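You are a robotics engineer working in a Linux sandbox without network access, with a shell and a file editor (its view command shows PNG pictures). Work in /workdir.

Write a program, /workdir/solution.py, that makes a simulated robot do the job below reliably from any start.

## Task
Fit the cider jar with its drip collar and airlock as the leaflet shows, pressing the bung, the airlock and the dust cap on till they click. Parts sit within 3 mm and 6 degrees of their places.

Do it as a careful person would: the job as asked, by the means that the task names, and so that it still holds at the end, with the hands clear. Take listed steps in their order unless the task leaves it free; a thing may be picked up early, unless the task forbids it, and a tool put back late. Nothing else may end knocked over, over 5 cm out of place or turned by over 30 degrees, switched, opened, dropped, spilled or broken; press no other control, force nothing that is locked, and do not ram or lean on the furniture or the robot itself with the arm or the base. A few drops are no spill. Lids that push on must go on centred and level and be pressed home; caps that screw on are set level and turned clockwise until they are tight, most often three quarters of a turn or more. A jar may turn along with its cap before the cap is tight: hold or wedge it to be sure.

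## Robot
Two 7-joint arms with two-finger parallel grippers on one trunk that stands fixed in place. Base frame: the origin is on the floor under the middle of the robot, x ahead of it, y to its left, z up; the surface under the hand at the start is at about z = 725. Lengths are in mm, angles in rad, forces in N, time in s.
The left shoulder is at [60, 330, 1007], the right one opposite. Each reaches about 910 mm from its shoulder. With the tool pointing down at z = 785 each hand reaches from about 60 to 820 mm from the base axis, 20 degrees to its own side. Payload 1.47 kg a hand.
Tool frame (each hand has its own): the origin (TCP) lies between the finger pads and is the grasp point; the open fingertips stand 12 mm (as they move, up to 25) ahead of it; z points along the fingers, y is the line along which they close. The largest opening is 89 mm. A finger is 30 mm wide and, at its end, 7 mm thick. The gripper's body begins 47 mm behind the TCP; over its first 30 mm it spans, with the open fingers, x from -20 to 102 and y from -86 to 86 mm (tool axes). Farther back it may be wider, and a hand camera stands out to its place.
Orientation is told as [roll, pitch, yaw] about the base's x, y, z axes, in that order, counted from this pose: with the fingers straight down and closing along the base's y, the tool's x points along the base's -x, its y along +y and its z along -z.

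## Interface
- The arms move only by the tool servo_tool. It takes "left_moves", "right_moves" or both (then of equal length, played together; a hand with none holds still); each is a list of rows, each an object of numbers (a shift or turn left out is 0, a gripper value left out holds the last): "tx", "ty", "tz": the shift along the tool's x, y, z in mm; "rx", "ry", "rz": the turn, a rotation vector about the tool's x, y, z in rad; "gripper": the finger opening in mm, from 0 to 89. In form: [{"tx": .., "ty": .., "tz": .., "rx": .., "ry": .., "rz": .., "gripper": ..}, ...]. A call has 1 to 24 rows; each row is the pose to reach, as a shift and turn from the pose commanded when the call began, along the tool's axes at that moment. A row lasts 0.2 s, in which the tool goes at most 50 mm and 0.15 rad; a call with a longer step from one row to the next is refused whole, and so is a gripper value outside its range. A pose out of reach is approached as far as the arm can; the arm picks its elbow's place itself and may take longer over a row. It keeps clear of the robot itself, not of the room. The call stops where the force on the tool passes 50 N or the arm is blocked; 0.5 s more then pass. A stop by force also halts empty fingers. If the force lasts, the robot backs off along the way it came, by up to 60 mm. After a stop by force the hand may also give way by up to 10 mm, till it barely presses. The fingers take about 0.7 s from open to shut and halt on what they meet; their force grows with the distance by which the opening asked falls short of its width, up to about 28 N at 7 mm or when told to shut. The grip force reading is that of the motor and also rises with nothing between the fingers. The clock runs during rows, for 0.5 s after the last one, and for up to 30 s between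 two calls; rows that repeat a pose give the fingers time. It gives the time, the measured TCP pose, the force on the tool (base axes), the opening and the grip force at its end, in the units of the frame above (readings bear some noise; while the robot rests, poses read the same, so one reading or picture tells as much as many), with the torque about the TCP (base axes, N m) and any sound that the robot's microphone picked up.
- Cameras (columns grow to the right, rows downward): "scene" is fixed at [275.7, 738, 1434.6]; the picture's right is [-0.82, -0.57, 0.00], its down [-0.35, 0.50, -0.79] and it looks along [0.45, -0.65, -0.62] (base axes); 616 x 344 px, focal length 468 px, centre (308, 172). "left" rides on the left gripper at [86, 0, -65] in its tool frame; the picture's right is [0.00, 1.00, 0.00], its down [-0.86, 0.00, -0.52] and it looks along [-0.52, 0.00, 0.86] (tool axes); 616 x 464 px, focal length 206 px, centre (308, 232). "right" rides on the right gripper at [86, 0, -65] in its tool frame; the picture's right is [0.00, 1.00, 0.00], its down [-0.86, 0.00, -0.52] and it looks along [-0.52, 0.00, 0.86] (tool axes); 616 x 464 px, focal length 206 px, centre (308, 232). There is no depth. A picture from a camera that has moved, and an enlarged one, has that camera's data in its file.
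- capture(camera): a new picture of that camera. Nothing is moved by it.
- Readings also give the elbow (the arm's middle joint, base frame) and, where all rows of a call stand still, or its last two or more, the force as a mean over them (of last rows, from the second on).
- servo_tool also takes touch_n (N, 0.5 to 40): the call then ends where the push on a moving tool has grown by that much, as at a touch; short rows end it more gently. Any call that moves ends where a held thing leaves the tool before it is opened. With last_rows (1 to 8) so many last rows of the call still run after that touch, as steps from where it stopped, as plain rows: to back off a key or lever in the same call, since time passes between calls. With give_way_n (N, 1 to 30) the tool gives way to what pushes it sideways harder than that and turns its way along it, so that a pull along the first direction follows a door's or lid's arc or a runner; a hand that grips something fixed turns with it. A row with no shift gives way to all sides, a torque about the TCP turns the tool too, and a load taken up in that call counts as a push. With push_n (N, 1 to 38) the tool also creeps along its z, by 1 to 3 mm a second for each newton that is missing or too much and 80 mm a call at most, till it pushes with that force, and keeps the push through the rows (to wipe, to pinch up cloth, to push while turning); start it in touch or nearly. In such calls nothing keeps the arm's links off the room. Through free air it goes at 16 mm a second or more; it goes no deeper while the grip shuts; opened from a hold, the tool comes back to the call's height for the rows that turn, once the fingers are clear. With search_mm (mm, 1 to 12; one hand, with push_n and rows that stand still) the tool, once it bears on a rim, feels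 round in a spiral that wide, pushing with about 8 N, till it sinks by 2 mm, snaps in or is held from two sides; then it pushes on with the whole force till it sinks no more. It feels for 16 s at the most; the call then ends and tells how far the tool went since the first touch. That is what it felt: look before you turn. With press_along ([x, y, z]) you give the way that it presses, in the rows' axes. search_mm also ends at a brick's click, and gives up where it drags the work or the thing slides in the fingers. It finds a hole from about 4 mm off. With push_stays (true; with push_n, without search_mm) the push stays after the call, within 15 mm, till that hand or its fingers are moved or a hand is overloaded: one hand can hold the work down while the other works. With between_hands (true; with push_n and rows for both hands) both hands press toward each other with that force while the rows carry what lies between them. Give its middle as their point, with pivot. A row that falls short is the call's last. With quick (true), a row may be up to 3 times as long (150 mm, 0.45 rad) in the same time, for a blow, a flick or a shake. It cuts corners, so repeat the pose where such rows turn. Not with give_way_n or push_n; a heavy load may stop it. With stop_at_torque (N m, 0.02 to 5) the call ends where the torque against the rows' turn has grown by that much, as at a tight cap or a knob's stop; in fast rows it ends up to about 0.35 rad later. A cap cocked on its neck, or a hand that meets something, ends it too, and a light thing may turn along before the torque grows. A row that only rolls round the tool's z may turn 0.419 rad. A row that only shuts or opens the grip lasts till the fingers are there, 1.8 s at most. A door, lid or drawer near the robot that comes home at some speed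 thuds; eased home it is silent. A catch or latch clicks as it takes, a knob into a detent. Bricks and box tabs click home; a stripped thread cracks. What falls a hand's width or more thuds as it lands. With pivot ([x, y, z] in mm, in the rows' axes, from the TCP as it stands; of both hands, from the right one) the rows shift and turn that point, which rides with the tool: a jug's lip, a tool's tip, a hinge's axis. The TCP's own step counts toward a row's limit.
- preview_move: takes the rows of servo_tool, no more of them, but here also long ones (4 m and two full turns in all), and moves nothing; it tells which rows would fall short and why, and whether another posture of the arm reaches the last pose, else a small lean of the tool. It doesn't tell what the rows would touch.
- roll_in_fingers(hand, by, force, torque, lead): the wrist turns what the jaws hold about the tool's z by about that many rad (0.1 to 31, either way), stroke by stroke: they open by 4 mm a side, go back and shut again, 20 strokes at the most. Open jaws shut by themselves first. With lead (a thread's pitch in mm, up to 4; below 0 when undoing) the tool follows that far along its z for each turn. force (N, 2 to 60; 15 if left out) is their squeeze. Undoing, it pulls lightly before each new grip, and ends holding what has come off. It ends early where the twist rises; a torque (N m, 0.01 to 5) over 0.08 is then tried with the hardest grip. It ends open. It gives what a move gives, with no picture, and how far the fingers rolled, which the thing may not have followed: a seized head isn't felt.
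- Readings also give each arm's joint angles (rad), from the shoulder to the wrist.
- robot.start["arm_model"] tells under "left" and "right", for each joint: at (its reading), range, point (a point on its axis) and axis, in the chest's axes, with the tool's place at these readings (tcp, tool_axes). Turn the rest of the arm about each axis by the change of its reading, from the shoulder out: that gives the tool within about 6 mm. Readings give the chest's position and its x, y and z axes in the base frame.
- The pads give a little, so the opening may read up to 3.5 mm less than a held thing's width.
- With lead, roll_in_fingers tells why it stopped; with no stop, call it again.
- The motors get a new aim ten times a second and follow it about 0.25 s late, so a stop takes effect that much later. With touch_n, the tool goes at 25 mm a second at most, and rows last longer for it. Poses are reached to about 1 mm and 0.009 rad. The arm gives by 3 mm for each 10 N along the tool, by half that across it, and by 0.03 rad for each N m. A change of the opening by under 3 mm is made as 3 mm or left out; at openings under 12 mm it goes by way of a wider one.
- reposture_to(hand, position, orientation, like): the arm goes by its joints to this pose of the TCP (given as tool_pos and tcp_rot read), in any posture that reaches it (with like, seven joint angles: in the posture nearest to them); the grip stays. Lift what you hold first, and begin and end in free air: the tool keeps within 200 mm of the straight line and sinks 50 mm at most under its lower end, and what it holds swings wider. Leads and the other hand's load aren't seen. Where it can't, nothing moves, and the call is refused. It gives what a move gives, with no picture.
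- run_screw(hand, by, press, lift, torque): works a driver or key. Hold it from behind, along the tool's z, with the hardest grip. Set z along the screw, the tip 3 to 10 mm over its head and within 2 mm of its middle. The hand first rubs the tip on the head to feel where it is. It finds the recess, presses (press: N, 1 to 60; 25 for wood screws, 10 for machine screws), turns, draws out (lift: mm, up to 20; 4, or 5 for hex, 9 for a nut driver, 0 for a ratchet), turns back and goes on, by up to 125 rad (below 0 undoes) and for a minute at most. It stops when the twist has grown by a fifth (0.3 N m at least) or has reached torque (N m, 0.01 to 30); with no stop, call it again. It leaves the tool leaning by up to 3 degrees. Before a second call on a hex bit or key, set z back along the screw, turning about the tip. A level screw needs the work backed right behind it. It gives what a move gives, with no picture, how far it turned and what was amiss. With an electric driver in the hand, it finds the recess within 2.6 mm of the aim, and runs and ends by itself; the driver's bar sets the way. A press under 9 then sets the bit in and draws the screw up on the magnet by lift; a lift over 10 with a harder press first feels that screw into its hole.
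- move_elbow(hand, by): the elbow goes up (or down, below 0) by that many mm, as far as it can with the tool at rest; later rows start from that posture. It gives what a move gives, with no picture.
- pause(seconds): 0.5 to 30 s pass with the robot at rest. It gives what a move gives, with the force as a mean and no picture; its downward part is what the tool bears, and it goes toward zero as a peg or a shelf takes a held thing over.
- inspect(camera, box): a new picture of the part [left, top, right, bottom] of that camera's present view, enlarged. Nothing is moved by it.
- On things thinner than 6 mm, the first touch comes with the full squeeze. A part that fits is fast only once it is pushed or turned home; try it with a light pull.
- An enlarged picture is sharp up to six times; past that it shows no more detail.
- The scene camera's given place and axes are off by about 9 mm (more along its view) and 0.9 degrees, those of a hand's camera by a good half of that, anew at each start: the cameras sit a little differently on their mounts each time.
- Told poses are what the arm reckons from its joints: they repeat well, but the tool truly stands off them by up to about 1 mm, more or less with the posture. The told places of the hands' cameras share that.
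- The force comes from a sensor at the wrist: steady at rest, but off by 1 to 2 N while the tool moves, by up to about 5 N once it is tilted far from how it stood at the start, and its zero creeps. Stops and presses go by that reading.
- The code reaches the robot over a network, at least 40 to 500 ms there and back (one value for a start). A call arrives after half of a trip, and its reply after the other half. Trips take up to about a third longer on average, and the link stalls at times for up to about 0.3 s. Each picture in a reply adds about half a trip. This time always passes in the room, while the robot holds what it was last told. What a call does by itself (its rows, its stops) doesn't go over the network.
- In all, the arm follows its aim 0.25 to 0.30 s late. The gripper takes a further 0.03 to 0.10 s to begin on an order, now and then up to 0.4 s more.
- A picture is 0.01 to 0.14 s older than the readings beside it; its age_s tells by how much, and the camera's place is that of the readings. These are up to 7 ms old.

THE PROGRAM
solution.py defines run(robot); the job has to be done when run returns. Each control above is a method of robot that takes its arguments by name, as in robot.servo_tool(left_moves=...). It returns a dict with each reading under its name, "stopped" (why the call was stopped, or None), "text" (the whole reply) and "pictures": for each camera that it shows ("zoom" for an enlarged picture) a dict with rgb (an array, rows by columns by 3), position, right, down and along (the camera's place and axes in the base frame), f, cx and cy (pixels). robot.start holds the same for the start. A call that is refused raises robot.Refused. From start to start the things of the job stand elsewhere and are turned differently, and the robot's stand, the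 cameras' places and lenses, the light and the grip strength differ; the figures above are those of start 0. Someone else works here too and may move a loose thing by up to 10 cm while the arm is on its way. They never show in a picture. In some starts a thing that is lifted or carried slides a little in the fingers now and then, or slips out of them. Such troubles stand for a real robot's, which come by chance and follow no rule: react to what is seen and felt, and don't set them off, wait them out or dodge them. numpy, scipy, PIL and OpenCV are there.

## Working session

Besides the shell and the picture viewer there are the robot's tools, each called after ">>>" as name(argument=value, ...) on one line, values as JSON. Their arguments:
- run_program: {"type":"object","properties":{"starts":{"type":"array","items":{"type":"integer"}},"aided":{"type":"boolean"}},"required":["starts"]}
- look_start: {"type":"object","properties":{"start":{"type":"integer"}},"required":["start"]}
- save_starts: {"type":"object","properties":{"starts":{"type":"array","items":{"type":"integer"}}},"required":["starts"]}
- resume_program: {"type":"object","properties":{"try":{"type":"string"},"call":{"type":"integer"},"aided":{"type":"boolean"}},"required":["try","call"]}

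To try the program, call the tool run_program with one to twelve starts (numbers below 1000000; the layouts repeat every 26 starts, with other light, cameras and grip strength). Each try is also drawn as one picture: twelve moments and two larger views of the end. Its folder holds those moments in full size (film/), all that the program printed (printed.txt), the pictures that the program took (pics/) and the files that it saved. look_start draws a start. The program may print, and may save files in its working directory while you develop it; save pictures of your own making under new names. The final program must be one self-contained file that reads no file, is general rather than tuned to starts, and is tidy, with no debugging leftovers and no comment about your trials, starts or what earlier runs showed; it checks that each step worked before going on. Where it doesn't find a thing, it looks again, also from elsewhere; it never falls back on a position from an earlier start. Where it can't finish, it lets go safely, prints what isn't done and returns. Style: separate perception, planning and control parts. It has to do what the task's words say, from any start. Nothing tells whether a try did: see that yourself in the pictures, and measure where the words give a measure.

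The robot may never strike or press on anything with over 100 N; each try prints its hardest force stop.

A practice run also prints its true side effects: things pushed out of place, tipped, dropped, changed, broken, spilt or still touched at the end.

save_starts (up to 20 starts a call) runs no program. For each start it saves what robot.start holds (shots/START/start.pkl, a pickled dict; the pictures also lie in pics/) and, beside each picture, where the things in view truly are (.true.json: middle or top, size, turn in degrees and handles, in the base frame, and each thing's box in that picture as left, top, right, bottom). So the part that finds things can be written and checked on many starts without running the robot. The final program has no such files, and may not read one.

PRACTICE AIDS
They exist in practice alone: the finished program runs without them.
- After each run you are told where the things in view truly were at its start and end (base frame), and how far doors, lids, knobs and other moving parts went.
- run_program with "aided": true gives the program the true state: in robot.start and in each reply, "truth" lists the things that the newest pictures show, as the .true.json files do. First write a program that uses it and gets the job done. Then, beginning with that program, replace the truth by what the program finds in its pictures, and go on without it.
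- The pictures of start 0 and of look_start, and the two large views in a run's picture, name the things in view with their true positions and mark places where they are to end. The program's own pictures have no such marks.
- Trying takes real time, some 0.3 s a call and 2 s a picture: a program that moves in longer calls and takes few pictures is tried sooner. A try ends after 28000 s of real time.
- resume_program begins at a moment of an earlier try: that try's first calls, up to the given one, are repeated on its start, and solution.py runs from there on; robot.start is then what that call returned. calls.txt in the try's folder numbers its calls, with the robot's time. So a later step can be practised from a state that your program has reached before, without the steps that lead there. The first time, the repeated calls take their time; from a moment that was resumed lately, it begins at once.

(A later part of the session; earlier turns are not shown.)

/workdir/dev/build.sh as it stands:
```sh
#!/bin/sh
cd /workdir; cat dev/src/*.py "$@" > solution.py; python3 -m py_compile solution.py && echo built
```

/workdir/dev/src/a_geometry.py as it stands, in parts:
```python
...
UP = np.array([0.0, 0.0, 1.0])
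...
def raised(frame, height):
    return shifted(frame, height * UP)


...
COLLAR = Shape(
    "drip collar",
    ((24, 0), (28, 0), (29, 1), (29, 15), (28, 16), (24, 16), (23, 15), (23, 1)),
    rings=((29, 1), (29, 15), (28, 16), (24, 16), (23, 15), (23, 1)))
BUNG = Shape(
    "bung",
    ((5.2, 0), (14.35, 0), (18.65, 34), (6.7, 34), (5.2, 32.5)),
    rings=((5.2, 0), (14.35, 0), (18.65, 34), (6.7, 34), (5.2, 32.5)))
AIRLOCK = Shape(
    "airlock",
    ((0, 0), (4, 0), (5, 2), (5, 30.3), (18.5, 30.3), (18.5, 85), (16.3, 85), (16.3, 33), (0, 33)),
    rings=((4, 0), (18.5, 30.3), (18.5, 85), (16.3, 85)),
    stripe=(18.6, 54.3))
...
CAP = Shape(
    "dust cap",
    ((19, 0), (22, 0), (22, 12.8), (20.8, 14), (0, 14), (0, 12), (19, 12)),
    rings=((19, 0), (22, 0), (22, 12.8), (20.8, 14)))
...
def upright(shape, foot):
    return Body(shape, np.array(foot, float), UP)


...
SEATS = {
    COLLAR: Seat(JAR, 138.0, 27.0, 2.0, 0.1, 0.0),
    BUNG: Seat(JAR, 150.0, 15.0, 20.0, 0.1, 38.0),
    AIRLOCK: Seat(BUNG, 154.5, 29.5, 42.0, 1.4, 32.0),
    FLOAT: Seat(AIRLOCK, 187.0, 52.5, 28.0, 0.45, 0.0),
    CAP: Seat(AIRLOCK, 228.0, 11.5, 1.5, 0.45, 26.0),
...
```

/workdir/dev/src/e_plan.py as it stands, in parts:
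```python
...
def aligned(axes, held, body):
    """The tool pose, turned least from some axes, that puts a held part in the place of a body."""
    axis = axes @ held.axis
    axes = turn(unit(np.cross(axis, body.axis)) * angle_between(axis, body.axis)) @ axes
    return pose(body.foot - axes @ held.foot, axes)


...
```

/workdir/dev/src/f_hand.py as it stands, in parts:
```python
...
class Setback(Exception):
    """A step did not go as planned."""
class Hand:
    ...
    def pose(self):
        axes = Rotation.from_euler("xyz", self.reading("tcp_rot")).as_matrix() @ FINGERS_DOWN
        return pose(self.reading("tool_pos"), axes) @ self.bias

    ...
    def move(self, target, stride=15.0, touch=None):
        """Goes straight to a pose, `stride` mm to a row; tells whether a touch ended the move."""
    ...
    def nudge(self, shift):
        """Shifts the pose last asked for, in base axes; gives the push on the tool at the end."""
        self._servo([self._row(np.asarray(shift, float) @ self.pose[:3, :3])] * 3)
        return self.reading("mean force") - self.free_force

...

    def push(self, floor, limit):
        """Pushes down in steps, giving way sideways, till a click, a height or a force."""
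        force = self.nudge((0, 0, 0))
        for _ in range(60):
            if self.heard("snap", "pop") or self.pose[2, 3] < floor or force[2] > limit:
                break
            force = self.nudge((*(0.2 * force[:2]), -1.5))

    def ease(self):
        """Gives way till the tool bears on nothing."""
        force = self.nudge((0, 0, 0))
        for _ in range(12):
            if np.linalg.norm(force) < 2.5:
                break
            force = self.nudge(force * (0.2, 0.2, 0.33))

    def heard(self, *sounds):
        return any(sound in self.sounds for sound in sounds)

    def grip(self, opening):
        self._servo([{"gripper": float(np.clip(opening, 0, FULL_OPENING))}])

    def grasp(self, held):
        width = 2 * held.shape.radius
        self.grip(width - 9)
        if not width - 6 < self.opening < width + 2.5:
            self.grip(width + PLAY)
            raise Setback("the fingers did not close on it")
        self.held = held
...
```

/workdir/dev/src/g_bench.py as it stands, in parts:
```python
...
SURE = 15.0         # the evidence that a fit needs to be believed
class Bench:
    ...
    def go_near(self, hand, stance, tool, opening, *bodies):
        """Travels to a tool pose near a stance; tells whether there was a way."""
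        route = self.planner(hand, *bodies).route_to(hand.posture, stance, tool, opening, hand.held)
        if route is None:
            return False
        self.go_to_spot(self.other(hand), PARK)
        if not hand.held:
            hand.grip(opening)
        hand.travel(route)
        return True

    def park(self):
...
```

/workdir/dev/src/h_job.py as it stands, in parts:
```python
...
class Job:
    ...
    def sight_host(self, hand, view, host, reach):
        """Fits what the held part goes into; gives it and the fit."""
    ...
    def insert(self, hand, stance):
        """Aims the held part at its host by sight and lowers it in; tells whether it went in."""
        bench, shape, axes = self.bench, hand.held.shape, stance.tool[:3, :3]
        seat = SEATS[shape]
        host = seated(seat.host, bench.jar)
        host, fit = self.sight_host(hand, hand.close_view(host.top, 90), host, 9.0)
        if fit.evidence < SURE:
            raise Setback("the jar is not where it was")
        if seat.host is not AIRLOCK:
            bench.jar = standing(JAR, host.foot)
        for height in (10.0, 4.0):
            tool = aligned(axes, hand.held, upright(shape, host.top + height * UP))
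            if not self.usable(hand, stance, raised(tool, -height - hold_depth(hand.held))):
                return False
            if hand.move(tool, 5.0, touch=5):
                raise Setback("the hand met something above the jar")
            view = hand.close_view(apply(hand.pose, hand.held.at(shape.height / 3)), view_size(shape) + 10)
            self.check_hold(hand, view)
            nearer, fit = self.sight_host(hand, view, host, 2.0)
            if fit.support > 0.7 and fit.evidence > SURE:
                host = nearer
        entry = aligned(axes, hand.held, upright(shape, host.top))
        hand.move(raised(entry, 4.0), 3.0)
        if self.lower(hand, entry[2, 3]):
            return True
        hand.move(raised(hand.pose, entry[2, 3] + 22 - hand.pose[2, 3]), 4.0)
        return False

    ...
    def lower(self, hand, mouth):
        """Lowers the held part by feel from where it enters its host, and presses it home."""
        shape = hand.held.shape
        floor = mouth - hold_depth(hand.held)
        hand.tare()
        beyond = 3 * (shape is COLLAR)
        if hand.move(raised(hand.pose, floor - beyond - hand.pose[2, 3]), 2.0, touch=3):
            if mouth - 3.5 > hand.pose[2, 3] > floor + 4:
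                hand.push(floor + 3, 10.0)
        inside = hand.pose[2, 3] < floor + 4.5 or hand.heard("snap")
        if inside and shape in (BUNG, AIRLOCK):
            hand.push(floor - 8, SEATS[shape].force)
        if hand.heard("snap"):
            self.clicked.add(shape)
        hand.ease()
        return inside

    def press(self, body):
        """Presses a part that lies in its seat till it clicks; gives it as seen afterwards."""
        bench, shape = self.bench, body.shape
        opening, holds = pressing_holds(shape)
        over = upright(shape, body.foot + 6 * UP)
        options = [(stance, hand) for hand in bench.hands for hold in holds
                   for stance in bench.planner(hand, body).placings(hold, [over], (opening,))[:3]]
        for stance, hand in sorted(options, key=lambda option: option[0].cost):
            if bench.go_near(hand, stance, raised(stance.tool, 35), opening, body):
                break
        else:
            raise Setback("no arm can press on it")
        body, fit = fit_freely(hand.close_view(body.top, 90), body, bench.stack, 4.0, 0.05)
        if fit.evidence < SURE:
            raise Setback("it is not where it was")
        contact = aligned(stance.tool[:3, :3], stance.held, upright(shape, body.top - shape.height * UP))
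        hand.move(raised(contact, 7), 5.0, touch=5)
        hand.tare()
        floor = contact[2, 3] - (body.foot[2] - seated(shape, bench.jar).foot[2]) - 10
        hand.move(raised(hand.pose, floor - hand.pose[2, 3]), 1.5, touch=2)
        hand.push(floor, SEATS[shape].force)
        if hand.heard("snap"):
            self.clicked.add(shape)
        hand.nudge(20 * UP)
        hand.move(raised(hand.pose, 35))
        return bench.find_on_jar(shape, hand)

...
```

```bash
cd /workdir; head -215 runs/028_start0/trace.txt | cut -c1-190
```

```text
  9       grip left 25.0 -> 24.4 0.0
 11       grip left 70.0 -> 69.6 0.0
 12 calibrate True [ 83.17  -0.43 -65.58]
 15       grip right 25.0 -> 24.8 0.1
 17       grip right 70.0 -> 70.3 0.0
 18 calibrate True [ 86.08   0.86 -65.36]
 18 look_round t=25 real 35
 46     recognise_jar cider jar [676.16  96.36 807.5 ] [0. 0. 1.] sup 0.83 n 269 ev 102  ERR [ 0.16 -0.64  0.5 ] 1.9s
 46 find_on_table drip collar t=67 real 96
 49     recognise_part drip collar [602.78 301.2  732.76] [0. 0. 1.] sup 0.82 n 397 ev 146  ERR [ 0.78 -0.8  -0.24] 2.0s
 49 fetch drip collar t=73 real 107
 50       grip left 72.0 -> 72.9 0.1
 52 pick left  t=82 real 118
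 53     refit_resting drip collar [601.75 301.8  732.56] [-0.  0.  1.] sup 0.71 n 395 ev 102  ERR [-0.25 -0.2  -0.44] 0.2s
 55     refit_resting drip collar [601.76 302.03 732.85] [-0.  0.  1.] sup 0.78 n 392 ev 130  ERR [-0.24  0.03 -0.15] 0.2s
 57       grip left 49.0 -> 57.8 22.3
 59     fit_in_hand drip collar [601.88 301.39 802.65] [-0.  0.  1.] sup 0.76 n 383 ev 118 shift [0.06 0.72 0.21] turn 0.1 ERR [-1.12 -0.61 -0.35] 0.2s
 59 deliver left t=93 real 134
 62     fit_in_hand drip collar [629.58 115.04 919.64] [-0.  0.  1.] sup 0.71 n 381 ev 99 shift [ 0.05  0.03 -0.02] turn 0.1 ERR [-0.42  0.04 -0.36] 0.2s
 62 insert left  t=96 real 142
 63     fit_upright cider jar [675.65  96.58 807.59] [0. 0. 1.] sup 0.82 n 239 ev 88  ERR [-0.35 -0.42  0.59] 0.1s
 65     fit_in_hand drip collar [676.25  96.24 908.22] [-0.  0.  1.] sup 0.71 n 381 ev 100 shift [ 0.05 -0.01 -0.04] turn 0.2 ERR [-0.75 -0.76  0.22] 0.2s
 65     fit_upright cider jar [675.73  96.54 807.24] [0. 0. 1.] sup 0.70 n 140 ev 35  ERR [-0.27 -0.46  0.24] 0.1s
 67     fit_in_hand drip collar [675.45  96.93 902.57] [ 0.   -0.01  1.  ] sup 0.71 n 381 ev 100 shift [ 0.02  0.01 -0.04] turn 0.0 ERR [-0.55 -0.07 -0.43] 0.2s
 67     fit_upright cider jar [675.56  96.6  807.28] [0. 0. 1.] sup 0.70 n 150 ev 38  ERR [-0.44 -0.4   0.28] 0.1s
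 68 lower left  t=105 real 160
 69       nudge [0. 0. 0.] at [679.16  95.5  920.17] F [0.32 0.03 0.06]
 70     <<  stopped in row 18 (left hand): the force on the tool changed
 71       nudge [0. 0. 0.] at [679.16  95.1  889.47] F [-0.14  0.31  0.44]
 72       grip left 72.0 -> 71.6 0.1
 73 find_on_jar drip collar left t=116 real 178
 74     recognise_on_jar drip collar [675.9   96.06 870.91] [-0.    0.01  1.  ] sup 0.75 n 292 ev 87  ERR [-0.1  -0.94 -0.09] 0.4s
 74 find_on_table bung t=116 real 180
 77     recognise_part bung [473.34 168.9  743.77] [0. 0. 1.] sup 0.95 n 121 ev 61  ERR [-0.66 -1.1   1.77] 1.5s
 77 fetch bung t=120 real 186
 78       grip left 51.3 -> 50.8 0.1
 80 pick left  t=127 real 196
 81     refit_resting bung [473.22 169.36 742.62] [0. 0. 1.] sup 0.93 n 163 ev 78  ERR [-0.78 -0.64  0.62] 0.1s
 83     refit_resting bung [472.83 169.59 741.73] [0. 0. 1.] sup 0.84 n 168 ev 66  ERR [-1.17 -0.41 -0.27] 0.1s
 85       grip left 28.3 -> 34.0 15.3
 87     fit_in_hand bung [472.25 169.59 811.35] [0.01 0.   1.  ] sup 0.79 n 160 ev 54 shift [-0.52  0.53  1.11] turn 0.6 ERR [-0.75 -0.41 -0.65] 0.1s
 87 deliver left t=138 real 212
 90     fit_in_hand bung [633.84 124.05 929.62] [ 0. -0.  1.] sup 0.78 n 158 ev 51 shift [ 0.07  0.   -0.03] turn 0.1 ERR [-1.16  0.05 -0.38] 0.1s
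 90 insert left  t=141 real 220
 91     fit_upright cider jar [675.54  96.45 807.96] [0. 0. 1.] sup 0.86 n 269 ev 111  ERR [-0.46 -0.55  0.96] 0.2s
 93     fit_in_hand bung [675.38  95.45 918.03] [-0.  0.  1.] sup 0.77 n 159 ev 52 shift [ 0.35  0.02 -0.49] turn 0.2 ERR [-0.62 -0.55  0.03] 0.1s
 93     fit_upright cider jar [675.67  96.41 807.77] [0. 0. 1.] sup 0.85 n 184 ev 73  ERR [-0.33 -0.59  0.77] 0.1s
 95     fit_in_hand bung [675.77  96.83 911.05] [-0.  0.  1.] sup 0.77 n 160 ev 51 shift [-0.03  0.02  0.05] turn 0.0 ERR [-1.23 -0.17  0.05] 0.2s
 95     fit_upright cider jar [675.43  96.54 807.75] [0. 0. 1.] sup 0.84 n 180 ev 70  ERR [-0.57 -0.46  0.75] 0.1s
 96 lower left  t=150 real 235
 97       nudge [0. 0. 0.] at [676.23  96.57 939.37] F [-0.07  0.22  0.07]
 98     <<  stopped in row 11 (left hand): the force on the tool changed
 99       nudge [0. 0. 0.] at [676.13  96.07 921.27] F [-0.11  0.    0.48]
100       nudge [-0.02  0.   -1.5 ] at [676.13  96.07 921.27] F [-0.35  0.14  2.25]
101       nudge [-0.07  0.03 -1.5 ] at [676.23  96.07 921.17] F [-1.13  0.49  5.22]
102       nudge [-0.23  0.1  -1.5 ] at [676.33  96.07 921.17] F [-1.71  0.71  6.51]
103       nudge [-0.34  0.14 -1.5 ] at [676.23  96.17 921.17] F [-1.28 -0.07  8.61]
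104       nudge [-0.26 -0.01 -1.5 ] at [676.02  96.17 921.17] F [0.   0.19 9.7 ]
105       nudge [ 0.    0.04 -1.5 ] at [676.02  96.07 921.07] F [-0.87  0.56 12.19]
106       nudge [-0.17  0.11 -1.5 ] at [676.12  95.97 921.07] F [-1.4   0.82 13.47]
107       nudge [-0.28  0.16 -1.5 ] at [676.22  95.97 920.97] F [-2.86  1.42 15.98]
108       nudge [-0.57  0.28 -1.5 ] at [676.22  96.07 920.97] F [-2.23  0.71 16.79]
109       nudge [-0.45  0.14 -1.5 ] at [676.22  95.97 920.97] F [-3.69  1.26 19.16]
110       nudge [-0.74  0.25 -1.5 ] at [676.01  96.07 920.87] F [-0.93  0.3  19.43]
111       nudge [-0.19  0.06 -1.5 ] at [676.11  95.97 920.77] F [-1.67  0.58 21.73]
112     << snap 
112       nudge [-0.33  0.12 -1.5 ] at [675.61  96.67 919.97] F [-1.01  0.51 21.97]
113       nudge [0. 0. 0.] at [675.61  96.67 919.87] F [-1.28  0.78 21.92]
114       nudge [-0.26  0.16  7.23] at [675.61  96.67 919.87] F [ 3.11 -0.98 13.25]
115       nudge [ 0.62 -0.2   4.37] at [675.62  96.67 919.87] F [ 5.57 -2.05  8.09]
116       nudge [ 1.11 -0.41  2.67] at [675.72  96.67 919.87] F [ 3.74 -1.69  5.49]
117       nudge [ 0.75 -0.34  1.81] at [675.72  96.56 919.87] F [ 3.44 -1.07  3.6 ]
118       nudge [ 0.69 -0.21  1.19] at [675.83  96.56 919.87] F [-0.29 -0.04  3.17]
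119       nudge [-0.06 -0.01  1.05] at [675.83  96.56 919.87] F [-0.3  -0.19  1.37]
120       grip left 51.3 -> 51.5 0.1
121 find_on_jar bung left t=187 real 296
122     recognise_on_jar bung [676.19  96.2  892.9 ] [-0.01  0.01  1.  ] sup 0.88 n 147 ev 63  ERR [ 0.19 -0.8   0.9 ] 0.3s
122 find_on_table airlock t=187 real 298
128     recognise_part airlock [807.56 -70.62 743.2 ] [-0.62  0.79  0.  ] sup 0.81 n 222 ev 79  ERR [-0.44  0.38  0.2 ] 2.1s
128 fetch airlock t=198 real 313
129       grip right 51.0 -> 51.2 0.0
133 pick right  t=209 real 326
134     refit_resting airlock [807.52 -70.25 742.41] [-0.62  0.79 -0.  ] sup 0.74 n 282 ev 80  ERR [-0.48  0.75 -0.59] 0.2s
136     refit_resting airlock [807.69 -70.16 742.41] [-0.62  0.79 -0.  ] sup 0.76 n 266 ev 82  ERR [-0.31  0.84 -0.59] 0.2s
138       grip right 28.0 -> 37.0 27.0
140     fit_in_hand airlock [786.52 -86.8  807.22] [-0.61  0.79  0.  ] sup 0.75 n 221 ev 67 shift [0.06 0.28 0.07] turn 0.3 ERR [-0.48  1.2  -0.78] 0.2s
140 deliver right t=220 real 345
146     fit_in_hand airlock [675.77  96.94 972.59] [-0.  0.  1.] sup 0.77 n 221 ev 70 shift [-0.18 -0.04 -0.02] turn 0.2 ERR [-1.23  1.94 -1.41] 0.2s
146 insert right  t=228 real 359
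147     fit_upright bung [674.86  98.56 891.52] [0. 0. 1.] sup 0.86 n 107 ev 43  ERR [-1.14  1.56 -0.48] 0.2s
149     fit_in_hand airlock [674.83  98.26 961.53] [ 0.   -0.01  1.  ] sup 0.76 n 221 ev 68 shift [ 0.09 -0.03  0.22] turn 0.5 ERR [-1.17  2.26 -0.47] 0.1s
149     fit_upright bung [674.8   98.71 891.42] [0. 0. 1.] sup 0.86 n 151 ev 63  ERR [-1.2   1.71 -0.58] 0.1s
151     fit_in_hand airlock [674.75  99.2  954.98] [-0. -0.  1.] sup 0.74 n 223 ev 64 shift [-0.21 -0.01  0.07] turn 0.2 ERR [-1.25  2.2  -1.02] 0.2s
151     fit_upright bung [674.76  98.67 891.45] [0. 0. 1.] sup 0.88 n 173 ev 75  ERR [-1.24  1.67 -0.55] 0.1s
152 lower right  t=236 real 373
153       nudge [0. 0. 0.] at [662.48  79.81 981.15] F [-1.58  0.45 -0.15]
154     <<  stopped in row 6 (right hand): the force on the tool changed
155       nudge [0. 0. 0.] at [662.58  80.31 974.76] F [0.19 0.28 0.13]
158     fit_in_hand airlock [675.24  98.89 972.94] [0.   0.01 1.  ] sup 0.76 n 222 ev 68 shift [ 0.02  0.04 -0.22] turn 0.4 ERR [-0.76  2.89 -1.06] 0.2s
158 insert right  t=244 real 388
159     fit_upright bung [674.85  98.78 891.68] [0. 0. 1.] sup 0.84 n 103 ev 40  ERR [-1.15  1.78 -0.32] 0.2s
161     fit_in_hand airlock [674.59  98.47 961.98] [-0.01 -0.01  1.  ] sup 0.77 n 221 ev 71 shift [ 0.07 -0.02  0.21] turn 0.5 ERR [-0.41  2.47 -1.02] 0.2s
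161     fit_upright bung [674.9   98.82 891.35] [0. 0. 1.] sup 0.86 n 151 ev 61  ERR [-1.1   1.82 -0.65] 0.1s
163     fit_in_hand airlock [675.55  99.31 953.89] [0. 0. 1.] sup 0.74 n 222 ev 64 shift [-0.11  0.02  0.04] turn 0.1 ERR [-0.45  3.31 -1.11] 0.2s
163     fit_upright bung [674.91  98.97 891.48] [0. 0. 1.] sup 0.88 n 178 ev 77  ERR [-1.09  1.97 -0.52] 0.2s
164 lower right  t=252 real 401
165       nudge [0. 0. 0.] at [662.27  80.15 981.95] F [ 0.14  0.12 -0.02]
166     <<  stopped in row 6 (right hand): the force on the tool changed
167       nudge [0. 0. 0.] at [662.37  80.44 975.45] F [ 0.8   0.76 -0.44]
168       nudge [ 0.16  0.15 -1.5 ] at [662.57  80.75 974.45] F [0.63 0.53 1.88]
169       nudge [ 0.13  0.11 -1.5 ] at [662.97  80.94 971.75] F [ 0.79  0.63 -0.21]
170       nudge [ 0.16  0.13 -1.5 ] at [663.07  80.94 970.45] F [0.33 0.03 0.03]
171       nudge [ 0.07  0.01 -1.5 ] at [662.87  81.14 969.45] F [0.17 0.01 0.15]
172       nudge [ 0.03  0.   -1.5 ] at [662.87  81.15 967.55] F [ 0.18 -0.06  0.07]
173       nudge [ 0.04 -0.01 -1.5 ] at [662.77  81.04 966.75] F [ 0.05 -0.09 -0.03]
174       nudge [ 0.01 -0.02 -1.5 ] at [662.67  81.05 964.25] F [-0.01 -0.19  0.04]
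175       nudge [-0.   -0.04 -1.5 ] at [662.87  81.15 963.45] F [ 0.15 -0.18 -0.1 ]
176       nudge [ 0.03 -0.04 -1.5 ] at [662.87  81.05 961.25] F [0.1  0.01 0.03]
177       nudge [ 0.02  0.   -1.5 ] at [662.87  81.15 960.15] F [ 0.11  0.04 -0.05]
178       nudge [ 0.02  0.01 -1.5 ] at [662.97  80.95 958.05] F [ 0.11 -0.02 -0.07]
179       nudge [ 0.02 -0.   -1.5 ] at [663.07  81.25 957.15] F [ 0.16 -0.09  0.  ]
180       nudge [ 0.03 -0.02 -1.5 ] at [663.17  81.05 956.25] F [ 0.15 -0.09  0.  ]
181       nudge [ 0.03 -0.02 -1.5 ] at [663.17  81.25 954.05] F [-0.01 -0.05 -0.2 ]
182       nudge [-0.   -0.01 -1.5 ] at [662.87  81.15 952.75] F [-0.07  0.04 -0.13]
183       nudge [-0.01  0.01 -1.5 ] at [662.57  80.84 951.46] F [1.11 0.58 0.63]
184       nudge [ 0.22  0.12 -1.5 ] at [662.87  81.25 949.95] F [ 0.61 -0.07 -0.15]
185       nudge [0. 0. 0.] at [662.87  81.15 950.25] F [ 0.43 -0.1  -0.28]
186       nudge [ 0.09 -0.02 -1.5 ] at [663.17  80.55 948.66] F [-0.23  0.44  0.97]
187       nudge [-0.05  0.09 -1.5 ] at [663.27  80.55 948.56] F [-0.74 -0.03  3.32]
188       nudge [-0.15 -0.01 -1.5 ] at [663.27  80.55 948.56] F [-0.92 -0.25  4.4 ]
189       nudge [-0.18 -0.05 -1.5 ] at [663.17  80.45 948.46] F [-0.96 -0.38  6.18]
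190       nudge [-0.19 -0.08 -1.5 ] at [662.87  80.25 948.37] F [0.37 0.52 6.87]
191       nudge [ 0.07  0.1  -1.5 ] at [663.07  80.35 948.26] F [-1.14 -0.48  8.19]
192       nudge [-0.23 -0.1  -1.5 ] at [662.77  80.25 948.17] F [-0.06  0.09  9.64]
193       nudge [-0.01  0.02 -1.5 ] at [662.97  80.35 948.17] F [-1.59 -1.08 11.07]
194       nudge [-0.32 -0.22 -1.5 ] at [662.57  80.45 947.87] F [-0.51 -0.52 12.6 ]
195       nudge [-0.1 -0.1 -1.5] at [662.37  80.25 947.68] F [ 0.06 -0.22 13.64]
196       nudge [ 0.01 -0.04 -1.5 ] at [662.17  80.15 947.58] F [ 0.13 -0.18 14.77]
197     << snap 
197       nudge [ 0.03 -0.04 -1.5 ] at [662.37  80.75 946.68] F [-0.44 -0.67 16.59]
198       nudge [0. 0. 0.] at [662.37  80.75 946.68] F [ 0.08 -0.33 16.25]
199       nudge [ 0.02 -0.07  5.36] at [662.77  81.05 946.78] F [ 2.52  1.56 10.69]
200       nudge [0.5  0.31 3.53] at [662.87  81.25 946.87] F [1.91 1.36 7.24]
201       nudge [0.38 0.27 2.39] at [663.07  81.05 947.07] F [0.09 0.26 4.2 ]
202       nudge [0.02 0.05 1.39] at [662.97  81.15 947.17] F [2.19 1.7  2.77]
203       nudge [0.44 0.34 0.91] at [663.07  81.15 947.26] F [0.2  0.17 2.95]
204       nudge [0.04 0.03 0.97] at [663.07  81.15 947.26] F [0.36 0.2  2.65]
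205       nudge [0.07 0.04 0.87] at [663.07  81.15 947.36] F [0.31 0.02 1.67]
206       grip right 51.0 -> 50.8 0.3
207 find_on_jar airlock right t=312 real 511
208     recognise_on_jar airlock [675.23  98.93 920.48] [0. 0. 1.] sup 0.84 n 229 ev 88  ERR [-0.77  1.93 -1.52] 0.2s
208 find_on_table float t=312 real 512
212     recognise_part float [673.22 -52.45 744.72] [0. 0. 1.] sup 0.95 n 152 ev 75  ERR [ 0.22  0.55 -0.28] 1.5s
212 fetch float t=319 real 525
215       grip left 39.0 -> 38.3 0.0
219 pick left  t=336 real 544
220     refit_resting float [672.99 -53.6  745.46] [ 0. -0.  1.] sup 0.90 n 150 ev 68  ERR [-0.01 -0.6   0.46] 0.1s
222     refit_resting float [672.77 -53.56 745.19] [ 0. -0.  1.] sup 0.82 n 150 ev 56  ERR [-0.23 -0.56  0.19] 0.1s
224       grip left 16.0 -> 24.8 23.7
226     fit_in_hand float [672.63 -54.4  814.17] [0.01 0.   1.  ] sup 0.91 n 128 ev 58 shift [-0.23 -0.3   0.48] turn 0.6 ERR [-0.37 -0.4   0.17] 0.1s
226 deliver left t=347 real 565
229     fit_in_hand float [ 651.79  108.19 1006.65] [0. 0. 1.] sup 0.92 n 128 ev 60 shift [-0.01  0.02  0.03] turn 0.0 ERR [-0.21 -0.81 -0.35] 0.1s
229 insert left  t=350 real 573
230     fit_upright airlock [675.86  96.32 922.18] [0. 0. 1.] sup 0.71 n 234 ev 61  ERR [-0.14 -0.68  0.18] 0.2s
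232     fit_in_hand float [675.61  95.4  994.64] [0. 0. 1.] sup 0.90 n 128 ev 57 shift [-0.06 -0.02  0.04] turn 0.1 ERR [-0.39 -0.6  -0.36] 0.2s
232     fit_upright airlock [675.92  96.34 922.62] [0. 0. 1.] sup 0.79 n 190 ev 65  ERR [-0.08 -0.66  0.62] 0.1s
234     fit_in_hand float [675.83  96.93 988.79] [0. 0. 1.] sup 0.91 n 127 ev 58 shift [ 0.06  0.05 -0.08] turn 0.0 ERR [-0.17 -0.07 -0.21] 0.1s
234     fit_upright airlock [676.04  96.47 922.85] [0. 0. 1.] sup 0.77 n 174 ev 56  ERR [ 0.04 -0.53  0.85] 0.1s
235 lower left  t=358 real 593
236       nudge [0. 0. 0.] at [ 679.35   95.42 1026.53] F [ 0.07  0.04 -0.31]
238       nudge [0. 0. 0.] at [679.85  95.32 996.03] F [ 0.3  -0.44  0.16]
239       grip left 39.0 -> 39.3 0.0
240 find_on_jar float left t=368 real 611
241     recognise_on_jar float [676.58  97.69 932.2 ] [-0.   -0.01  1.  ] sup 0.88 n 74 ev 31  ERR [-0.42 -0.31  0.2 ] 0.2s
241 find_on_table dust cap t=368 real 612
246     recognise_part dust cap [521.41 -37.44 731.26] [0. 0. 1.] sup 0.91 n 176 ev 81  ERR [ 0.41  0.56 -0.74] 1.8s
246 fetch dust cap t=377 real 625
247       grip right 58.0 -> 58.1 0.1
249 pick right  t=385 real 634
250     refit_resting dust cap [520.21 -36.33 731.23] [ 0. -0.  1.] sup 0.86 n 170 ev 70  ERR [-0.79  1.67 -0.77] 0.1s
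252     refit_resting dust cap [520.11 -36.06 731.5 ] [ 0. -0.  1.] sup 0.85 n 170 ev 68  ERR [-0.89  1.94 -0.5 ] 0.1s
254       grip right 35.0 -> 43.9 23.1
256     fit_in_hand dust cap [519.56 -35.24 801.17] [0. 0. 1.] sup 0.84 n 160 ev 62 shift [-0.39 -0.18  0.15] turn 0.2 ERR [-1.44  0.76 -0.83] 0.2s
256 deliver right t=396 real 652
260     fit_in_hand dust cap [633.96  71.79 992.64] [ 0. -0.  1.] sup 0.86 n 159 ev 65 shift [0.   0.01 0.02] turn 0.1 ERR [-1.04  0.79 -1.36] 0.2s
260 insert right  t=400 real 668
261     fit_upright airlock [675.69  98.01 920.77] [0. 0. 1.] sup 0.93 n 110 ev 53  ERR [-0.31  1.01 -1.23] 0.1s
263     fit_in_hand dust cap [675.72  97.6  980.35] [-0.  0.  1.] sup 0.81 n 159 ev 57 shift [-0.    0.    0.01] turn 0.1 ERR [-0.28  0.6  -0.65] 0.1s
263     fit_upright airlock [678.38  99.96 920.47] [0. 0. 1.] sup 0.68 n 117 ev 27  ERR [ 2.38  2.96 -1.53] 0.1s
265     fit_in_hand dust cap [675.34  97.33 974.42] [-0.    0.01  1.  ] sup 0.84 n 159 ev 63 shift [-0.01  0.01  0.02] turn 0.1 ERR [-0.66  1.33 -0.58] 0.2s
265     fit_upright airlock [675.58  97.85 921.22] [0. 0. 1.] sup 0.69 n 42 ev 10  ERR [-0.42  0.85 -0.78] 0.1s
266 lower right  t=409 real 690
267       nudge [0. 0. 0.] at [674.7   97.48 998.96] F [ 1.07 -0.97 -0.5 ]
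268     <<  stopped in row 6 (right hand): the force on the tool changed
269       nudge [0. 0. 0.] at [674.9   97.48 994.16] F [ 0.09 -0.07  0.03]
272     fit_in_hand dust cap [634.1   71.74 992.42] [0.01 0.   1.  ] sup 0.85 n 159 ev 64 shift [ 0.01 -0.   -0.05] turn 0.3 ERR [-0.9   0.74 -0.58] 0.2s
272 insert right  t=418 real 720
273     fit_upright airlock [675.73  97.93 920.99] [0. 0. 1.] sup 0.94 n 110 ev 54  ERR [-0.27  0.93 -1.01] 0.1s
275     fit_in_hand dust cap [674.51  97.7  980.86] [0. 0. 1.] sup 0.82 n 159 ev 59 shift [-0.07  0.01  0.05] turn 0.2 ERR [-0.49  0.7  -1.14] 0.2s
275     fit_upright airlock [675.77  97.82 921.74] [0. 0. 1.] sup 0.70 n 57 ev 15  ERR [-0.23  0.82 -0.26] 0.1s
277     fit_in_hand dust cap [676.19  98.04 974.22] [ 0.01 -0.    1.  ] sup 0.80 n 159 ev 56 shift [-0.01 -0.04  0.04] turn 0.3 ERR [-0.81  1.04 -0.78] 0.2s
277     fit_upright airlock [678.58  99.68 921.04] [0. 0. 1.] sup 0.69 n 81 ev 19  ERR [ 2.58  2.68 -0.96] 0.2s
278 lower right  t=427 real 735
279       nudge [0. 0. 0.] at [674.73  97.01 999.51] F [0.08 0.38 0.07]
281       nudge [0. 0. 0.] at [674.43  96.91 986.61] F [-0.21 -0.24 -0.12]
282       grip right 58.0 -> 58.1 0.1
283 find_on_jar dust cap right t=436 real 747
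284     recognise_on_jar dust cap [675.79  98.08 960.64] [-0.  0.  1.] sup 0.82 n 169 ev 62  ERR [-0.21  1.08 -0.36] 0.3s
284 press dust cap t=436 real 748
287       grip left 0.0 -> 0.0 21.4
291     fit_freely dust cap [676.33  96.96 961.06] [-0.  0.  1.] sup 0.70 n 17 ev 4  ERR [ 0.33 -0.04  0.06] 0.1s
291 !!! dust cap: it is not where it was
291 back_off t=447 real 764
291 look_round t=447 real 764
294       grip left 70.0 -> 70.0 0.0
```

```bash
cd /workdir; python3 - <<'E'
p='/workdir/dev/src/f_hand.py';s=open(p).read()
a=s.index('    def push(');b=s.index('    def heard(')
s=s[:a]+'''    def push(self, floor, limit):
        """Pushes down in steps, giving way sideways, till a click, a height or a force; then
        takes the load off again."""
        asked, force = self.pose[:3, 3], np.zeros(3)
        for _ in range(60):
            if self.heard("snap", "pop") or self.pose[2, 3] < floor or force[2] > limit:
                break
            step = np.append(0.2 * force[:2], -1.5)
            asked, force = asked + step, self.nudge(step)
        for _ in range(6):
            if np.linalg.norm(force) < 2.5:
                break
            step = self.pose[:3, 3] - asked if force[2] > 6 else 0.3 * force
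            asked, force = asked + step, self.nudge(step)

    def sink(self, floor):
        """Goes down to a height by feel, letting light contacts guide it, till a click at most."""
        for _ in range(4):
            if not self.move(raised(self.pose, floor - self.pose[2, 3]), 2.0, touch=3):
                break
            touched = self.pose[2, 3]
            if touched < floor + 4 or self.heard("snap"):
                break
            self.push(touched - 3, 6.0)
            if self.pose[2, 3] > touched - 2:
                break

'''+s[b:]
open(p,'w').write(s)
p='/workdir/dev/src/h_job.py';s=open(p).read()
a=s.index('        beyond = 3');b=s.index('    def press(')
s=s[:a]+'''        hand.sink(floor - 3 * (shape is COLLAR))
        inside = hand.pose[2, 3] < floor + 4.5 or hand.heard("snap")
        if inside and shape in (BUNG, AIRLOCK):
            hand.push(floor - 8, SEATS[shape].force)
        if hand.heard("snap"):
            self.clicked.add(shape)
        return inside

'''+s[b:]
s=s.replace('''            nearer, fit = self.sight_host(hand, view, host, 2.0)
            if fit.support > 0.7 and fit.evidence > SURE:
                host = nearer
        entry = aligned(axes, hand.held, upright(shape, host.top))
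        hand.move(raised(entry, 4.0), 3.0)
''','''            if shape is not CAP:
                nearer, fit = self.sight_host(hand, view, host, 2.0)
                if fit.evidence < -SURE:
                    raise Setback("the jar is not where it was")
                host = nearer if fit.evidence > SURE else host
        entry = aligned(axes, hand.held, upright(shape, host.top))
        hand.move(raised(entry, 2.5), 2.0)
''')
s=s.replace('for height in (10.0, 4.0):','for height in (11.0, 6.0):')
s=s.replace('''raised(stance.tool, 35), opening, body):''','''raised(stance.tool, 30), 70.0, body):''')
s=s.replace('''        hand.move(raised(contact, 7), 5.0, touch=5)
''','''        hand.grip(opening)
        for height in (14.0, 6.0):
            hand.move(raised(contact, height), 5.0, touch=5)
''')
s=s.replace('''        hand.nudge(20 * UP)
        hand.move(raised(hand.pose, 35))
''','''        hand.move(raised(hand.pose, 45))
        hand.grip(70.0)
''')
open(p,'w').write(s)
E
dev/build.sh dev/rec.py
```

```text
built
```

>>> run_program(starts=[0,1,2,3,4,5,6,7,8,9,10,11], aided=true)

```text
start 0: the program ran to its end; ended at 400 s after 255 calls; force stops 0; side effects: none; picture: runs/029_start0/film.png
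truly, at the start (base frame, mm): cider jar middle [676.0, 97.0, 807.0], turned -148.0 degrees; drip collar middle [602.0, 302.0, 733.0], turned 111.0 degrees; float middle [673.0, -53.0, 745.0], turned -167.0 degrees; bung middle [474.0, 170.0, 742.0], turned 153.0 degrees; airlock middle [808.0, -71.0, 743.0], turned -52.0 degrees; dust cap middle [521.0, -38.0, 732.0], turned 164.0 degrees
truly, at the end (base frame, mm): cider jar middle [676.0, 97.0, 807.0], turned -148.0 degrees; drip collar middle [676.0, 97.0, 871.0], turned 89.0 degrees; float middle [677.0, 96.0, 931.0], turned -144.0 degrees; bung middle [676.0, 97.0, 890.0], turned 153.0 degrees; airlock middle [676.0, 97.0, 920.0], turned -134.0 degrees; dust cap middle [676.0, 97.0, 958.0], turned 176.0 degrees
All parts are fitted.

start 1: the program ran to its end; ended at 394 s after 281 calls; force stops 0; side effects: none; picture: runs/029_start1/film.png
truly, at the start (base frame, mm): cider jar middle [644.0, 212.0, 807.0], turned 99.0 degrees; drip collar middle [713.0, 380.0, 733.0], turned 141.0 degrees; float middle [543.0, 84.0, 745.0], turned 51.0 degrees; bung middle [620.0, 380.0, 742.0], turned 159.0 degrees; airlock middle [845.0, 178.0, 743.0], turned 3.0 degrees; dust cap middle [645.0, -163.0, 732.0], turned 24.0 degrees
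truly, at the end (base frame, mm): cider jar middle [644.0, 212.0, 807.0], turned 99.0 degrees; drip collar middle [644.0, 212.0, 871.0], turned 129.0 degrees; float middle [644.0, 211.0, 932.0], turned 76.0 degrees; bung middle [644.0, 212.0, 892.0], turned 148.0 degrees; airlock middle [644.0, 212.0, 922.0], turned -79.0 degrees; dust cap middle [644.0, 212.0, 960.0], turned 59.0 degrees
All parts are fitted.

start 2: the program ran to its end; ended at 356 s after 248 calls; force stops 0; side effects: none; picture: runs/029_start2/film.png
truly, at the start (base frame, mm): cider jar middle [694.0, 135.0, 807.0], turned -89.0 degrees; drip collar middle [828.0, 378.0, 733.0], turned -22.0 degrees; float middle [656.0, 280.0, 745.0], turned 27.0 degrees; bung middle [720.0, 359.0, 742.0], turned 178.0 degrees; airlock middle [500.0, 198.0, 743.0], turned 114.0 degrees; dust cap middle [824.0, 186.0, 732.0], turned 130.0 degrees
truly, at the end (base frame, mm): cider jar middle [694.0, 135.0, 807.0], turned -89.0 degrees; drip collar middle [694.0, 134.0, 871.0], turned -89.0 degrees; float middle [694.0, 134.0, 931.0], turned 28.0 degrees; bung middle [694.0, 135.0, 891.0], turned 178.0 degrees; airlock middle [694.0, 135.0, 921.0], turned 159.0 degrees; dust cap middle [694.0, 135.0, 959.0], turned 175.0 degrees
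All parts are fitted.

start 3: the program ran to its end; ended at 458 s after 283 calls; force stops 0; side effects: none; picture: runs/029_start3/film.png
truly, at the start (base frame, mm): cider jar middle [614.0, 154.0, 807.0], turned 143.0 degrees; drip collar middle [778.0, 346.0, 733.0], turned -169.0 degrees; float middle [840.0, 198.0, 745.0], turned 129.0 degrees; bung middle [672.0, 321.0, 742.0], turned 2.0 degrees; airlock middle [782.0, 265.0, 743.0], turned 4.0 degrees; dust cap middle [562.0, -135.0, 732.0], turned -3.0 degrees; airlock holder middle [790.0, 10.0, 739.0], turned -90.0 degrees
truly, at the end (base frame, mm): cider jar middle [614.0, 154.0, 807.0], turned 143.0 degrees; drip collar middle [614.0, 154.0, 871.0], turned 163.0 degrees; float middle [613.0, 154.0, 932.0], turned 141.0 degrees; bung middle [614.0, 154.0, 892.0], turned -21.0 degrees; airlock middle [614.0, 154.0, 922.0], turned 134.0 degrees; dust cap middle [614.0, 154.0, 960.0], turned 31.0 degrees
drip collar: it is not where it was
All parts are fitted.

start 4: the program ran to its end; ended at 1174 s after 720 calls; force stops 0; side effects: none; picture: runs/029_start4/film.png
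truly, at the start (base frame, mm): cider jar middle [574.0, 118.0, 807.0], turned 101.0 degrees; drip collar middle [656.0, 299.0, 733.0], turned 95.0 degrees; float middle [547.0, -35.0, 745.0], turned -20.0 degrees; bung middle [716.0, 48.0, 742.0], turned -105.0 degrees; airlock middle [833.0, 52.0, 743.0], turned -47.0 degrees; dust cap middle [494.0, -207.0, 732.0], turned 77.0 degrees
truly, at the end (base frame, mm): cider jar middle [574.0, 118.0, 807.0], turned 101.0 degrees; drip collar middle [574.0, 117.0, 871.0], turned 72.0 degrees; float middle [547.0, -35.0, 745.0], turned -20.0 degrees; bung middle [574.0, 118.0, 892.0], turned -104.0 degrees; airlock middle [798.0, 190.0, 743.0], turned -18.0 degrees; dust cap middle [494.0, -207.0, 732.0], turned 77.0 degrees
airlock: it left the fingers
airlock: no arm can take it where it lies
airlock: it is not where it was
airlock: it is not where it was
airlock: it is not where it was
airlock: no arm can take it where it lies
airlock: it is not where it was
airlock: it is not where it was
airlock: it is not where it was
airlock: no arm can take it where it lies
airlock: it is not where it was
airlock: it is not where it was
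airlock: it is not where it was
airlock: it is not where it was
Not fitted: airlock, float, dust cap.

start 5: the program ran to its end; ended at 679 s after 422 calls; force stops 0; side effects: none; picture: runs/029_start5/film.png
truly, at the start (base frame, mm): cider jar middle [657.0, 174.0, 807.0], turned -87.0 degrees; drip collar middle [729.0, 496.0, 733.0], turned 57.0 degrees; float middle [507.0, 54.0, 745.0], turned 16.0 degrees; bung middle [707.0, 357.0, 742.0], turned -89.0 degrees; airlock middle [798.0, -51.0, 743.0], turned -64.0 degrees; dust cap middle [599.0, 26.0, 732.0], turned -175.0 degrees; airlock holder middle [690.0, 10.0, 739.0], turned -90.0 degrees
truly, at the end (base frame, mm): cider jar middle [665.0, 190.0, 807.0], turned -87.0 degrees; drip collar middle [665.0, 189.0, 871.0], turned 24.0 degrees; float middle [665.0, 190.0, 929.0], turned 37.0 degrees; bung middle [665.0, 190.0, 888.0], turned -145.0 degrees; airlock middle [665.0, 190.0, 918.0], turned -59.0 degrees; dust cap middle [665.0, 190.0, 956.0], turned -161.0 degrees
airlock: it is not where it was
airlock: the fingers met something on the way to it
airlock: no arm can take it where it lies
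airlock: no arm can take it where it lies
All parts are fitted.

start 6: the program ran to its end; ended at 993 s after 695 calls; force stops 0; side effects: none; picture: runs/029_start6/film.png
truly, at the start (base frame, mm): cider jar middle [502.0, 208.0, 807.0], turned -35.0 degrees; drip collar middle [695.0, 376.0, 733.0], turned -25.0 degrees; float middle [614.0, -56.0, 745.0], turned -10.0 degrees; bung middle [644.0, 242.0, 742.0], turned -6.0 degrees; airlock middle [587.0, -245.0, 743.0], turned 88.0 degrees; dust cap middle [781.0, -90.0, 732.0], turned 24.0 degrees; airlock holder middle [740.0, -190.0, 739.0], turned -90.0 degrees
truly, at the end (base frame, mm): cider jar middle [502.0, 208.0, 807.0], turned -35.0 degrees; drip collar middle [503.0, 208.0, 871.0], turned -58.0 degrees; float middle [541.0, -2.0, 745.0], turned -10.0 degrees; bung middle [502.0, 208.0, 890.0], turned 17.0 degrees; airlock middle [502.0, 208.0, 920.0], turned -125.0 degrees; dust cap middle [781.0, -90.0, 732.0], turned 24.0 degrees
float: it is not where it was
float: it is not where it was
float: it is not where it was
float: it is not where it was
float: it is not where it was
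float: it is not where it was
float: it is not where it was
float: it is not where it was
float: it is not where it was
float: it is not where it was
float: it is not where it was
float: it is not where it was
float: it is not where it was
Not fitted: float, dust cap.

start 7: the program ran to its end; ended at 315 s after 233 calls; force stops 0; side effects: none; picture: runs/029_start7/film.png
truly, at the start (base frame, mm): cider jar middle [569.0, -33.0, 807.0], turned -119.0 degrees; drip collar middle [559.0, 252.0, 733.0], turned -131.0 degrees; float middle [617.0, -190.0, 745.0], turned 29.0 degrees; bung middle [845.0, 188.0, 742.0], turned -130.0 degrees; airlock middle [651.0, 157.0, 743.0], turned -73.0 degrees; dust cap middle [835.0, -21.0, 732.0], turned 5.0 degrees
truly, at the end (base frame, mm): cider jar middle [569.0, -33.0, 807.0], turned -119.0 degrees; drip collar middle [570.0, -33.0, 871.0], turned -148.0 degrees; float middle [569.0, -34.0, 933.0], turned 42.0 degrees; bung middle [569.0, -33.0, 893.0], turned -152.0 degrees; airlock middle [569.0, -33.0, 923.0], turned 157.0 degrees; dust cap middle [569.0, -33.0, 961.0], turned 16.0 degrees
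All parts are fitted.

start 8: the program ran to its end; ended at 1015 s after 697 calls; force stops 0; side effects: none; picture: runs/029_start8/film.png
truly, at the start (base frame, mm): cider jar middle [599.0, 141.0, 807.0], turned 135.0 degrees; drip collar middle [764.0, 547.0, 733.0], turned -169.0 degrees; float middle [669.0, 349.0, 745.0], turned 159.0 degrees; bung middle [754.0, 338.0, 742.0], turned 135.0 degrees; airlock middle [663.0, -41.0, 743.0], turned -175.0 degrees; dust cap middle [771.0, -133.0, 732.0], turned 84.0 degrees
truly, at the end (base frame, mm): cider jar middle [599.0, 141.0, 807.0], turned 135.0 degrees; drip collar middle [599.0, 140.0, 871.0], turned 149.0 degrees; float middle [646.0, -90.0, 745.0], turned 124.0 degrees; bung middle [599.0, 141.0, 888.0], turned 112.0 degrees; airlock middle [599.0, 140.0, 918.0], turned -146.0 degrees; dust cap middle [771.0, -133.0, 732.0], turned 84.0 degrees
float: it is not where it was
float: it is not where it was
float: it is not where it was
float: it is not where it was
float: it is not where it was
float: it is not where it was
float: it is not where it was
float: it is not where it was
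float: it is not where it was
float: it is not where it was
float: it is not where it was
float: it is not where it was
float: it is not where it was
Not fitted: float, dust cap.

start 9: the program ran to its end; ended at 563 s after 326 calls; force stops 0; side effects: none; picture: runs/029_start9/film.png
truly, at the start (base frame, mm): cider jar middle [545.0, 86.0, 807.0], turned -153.0 degrees; drip collar middle [635.0, 367.0, 733.0], turned 136.0 degrees; float middle [640.0, -100.0, 745.0], turned -158.0 degrees; bung middle [731.0, 44.0, 742.0], turned 161.0 degrees; airlock middle [547.0, -71.0, 743.0], turned 19.0 degrees; dust cap middle [619.0, -253.0, 732.0], turned -12.0 degrees; airlock holder middle [740.0, -90.0, 739.0], turned -90.0 degrees
truly, at the end (base frame, mm): cider jar middle [545.0, 86.0, 807.0], turned -153.0 degrees; drip collar middle [544.0, 86.0, 871.0], turned 91.0 degrees; float middle [547.0, 86.0, 932.0], turned -111.0 degrees; bung middle [545.0, 86.0, 892.0], turned 161.0 degrees; airlock middle [545.0, 86.0, 922.0], turned 157.0 degrees; dust cap middle [545.0, 86.0, 960.0], turned 11.0 degrees
airlock: it is not where it was
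float: it is not where it was
All parts are fitted.

start 10: the program ran to its end; ended at 342 s after 241 calls; force stops 0; side effects: none; picture: runs/029_start10/film.png
truly, at the start (base frame, mm): cider jar middle [628.0, 194.0, 807.0], turned -80.0 degrees; drip collar middle [620.0, 481.0, 733.0], turned -37.0 degrees; float middle [599.0, 20.0, 745.0], turned 92.0 degrees; bung middle [678.0, 357.0, 742.0], turned -143.0 degrees; airlock middle [813.0, 190.0, 743.0], turned -110.0 degrees; dust cap middle [499.0, -14.0, 732.0], turned -177.0 degrees
truly, at the end (base frame, mm): cider jar middle [628.0, 194.0, 807.0], turned -80.0 degrees; drip collar middle [628.0, 194.0, 871.0], turned -71.0 degrees; float middle [628.0, 195.0, 932.0], turned 115.0 degrees; bung middle [628.0, 194.0, 892.0], turned -155.0 degrees; airlock middle [628.0, 194.0, 922.0], turned 169.0 degrees; dust cap middle [628.0, 194.0, 960.0], turned -155.0 degrees
All parts are fitted.

start 11: the program ran to its end; ended at 1178 s after 745 calls; force stops 0; side effects: none; picture: runs/029_start11/film.png
truly, at the start (base frame, mm): cider jar middle [485.0, 127.0, 807.0], turned -32.0 degrees; drip collar middle [652.0, 340.0, 733.0], turned -133.0 degrees; float middle [632.0, -87.0, 745.0], turned 164.0 degrees; bung middle [656.0, 85.0, 742.0], turned 98.0 degrees; airlock middle [831.0, -36.0, 743.0], turned -138.0 degrees; dust cap middle [623.0, -202.0, 732.0], turned -119.0 degrees
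truly, at the end (base frame, mm): cider jar middle [485.0, 127.0, 807.0], turned -32.0 degrees; drip collar middle [485.0, 127.0, 871.0], turned -164.0 degrees; float middle [632.0, -87.0, 745.0], turned 164.0 degrees; bung middle [485.0, 127.0, 892.0], turned 97.0 degrees; airlock middle [502.0, -166.0, 744.0], turned -68.0 degrees; dust cap middle [623.0, -202.0, 732.0], turned -119.0 degrees
airlock: it left the fingers
airlock: it is not where it was
airlock: it is not where it was
airlock: it left the fingers
airlock: it is not where it was
airlock: it is not where it was
airlock: it is not where it was
airlock: it is not where it was
airlock: it is not where it was
airlock: it is not where it was
airlock: it is not where it was
airlock: it is not where it was
airlock: it left the fingers
Not fitted: airlock, float, dust cap.
```

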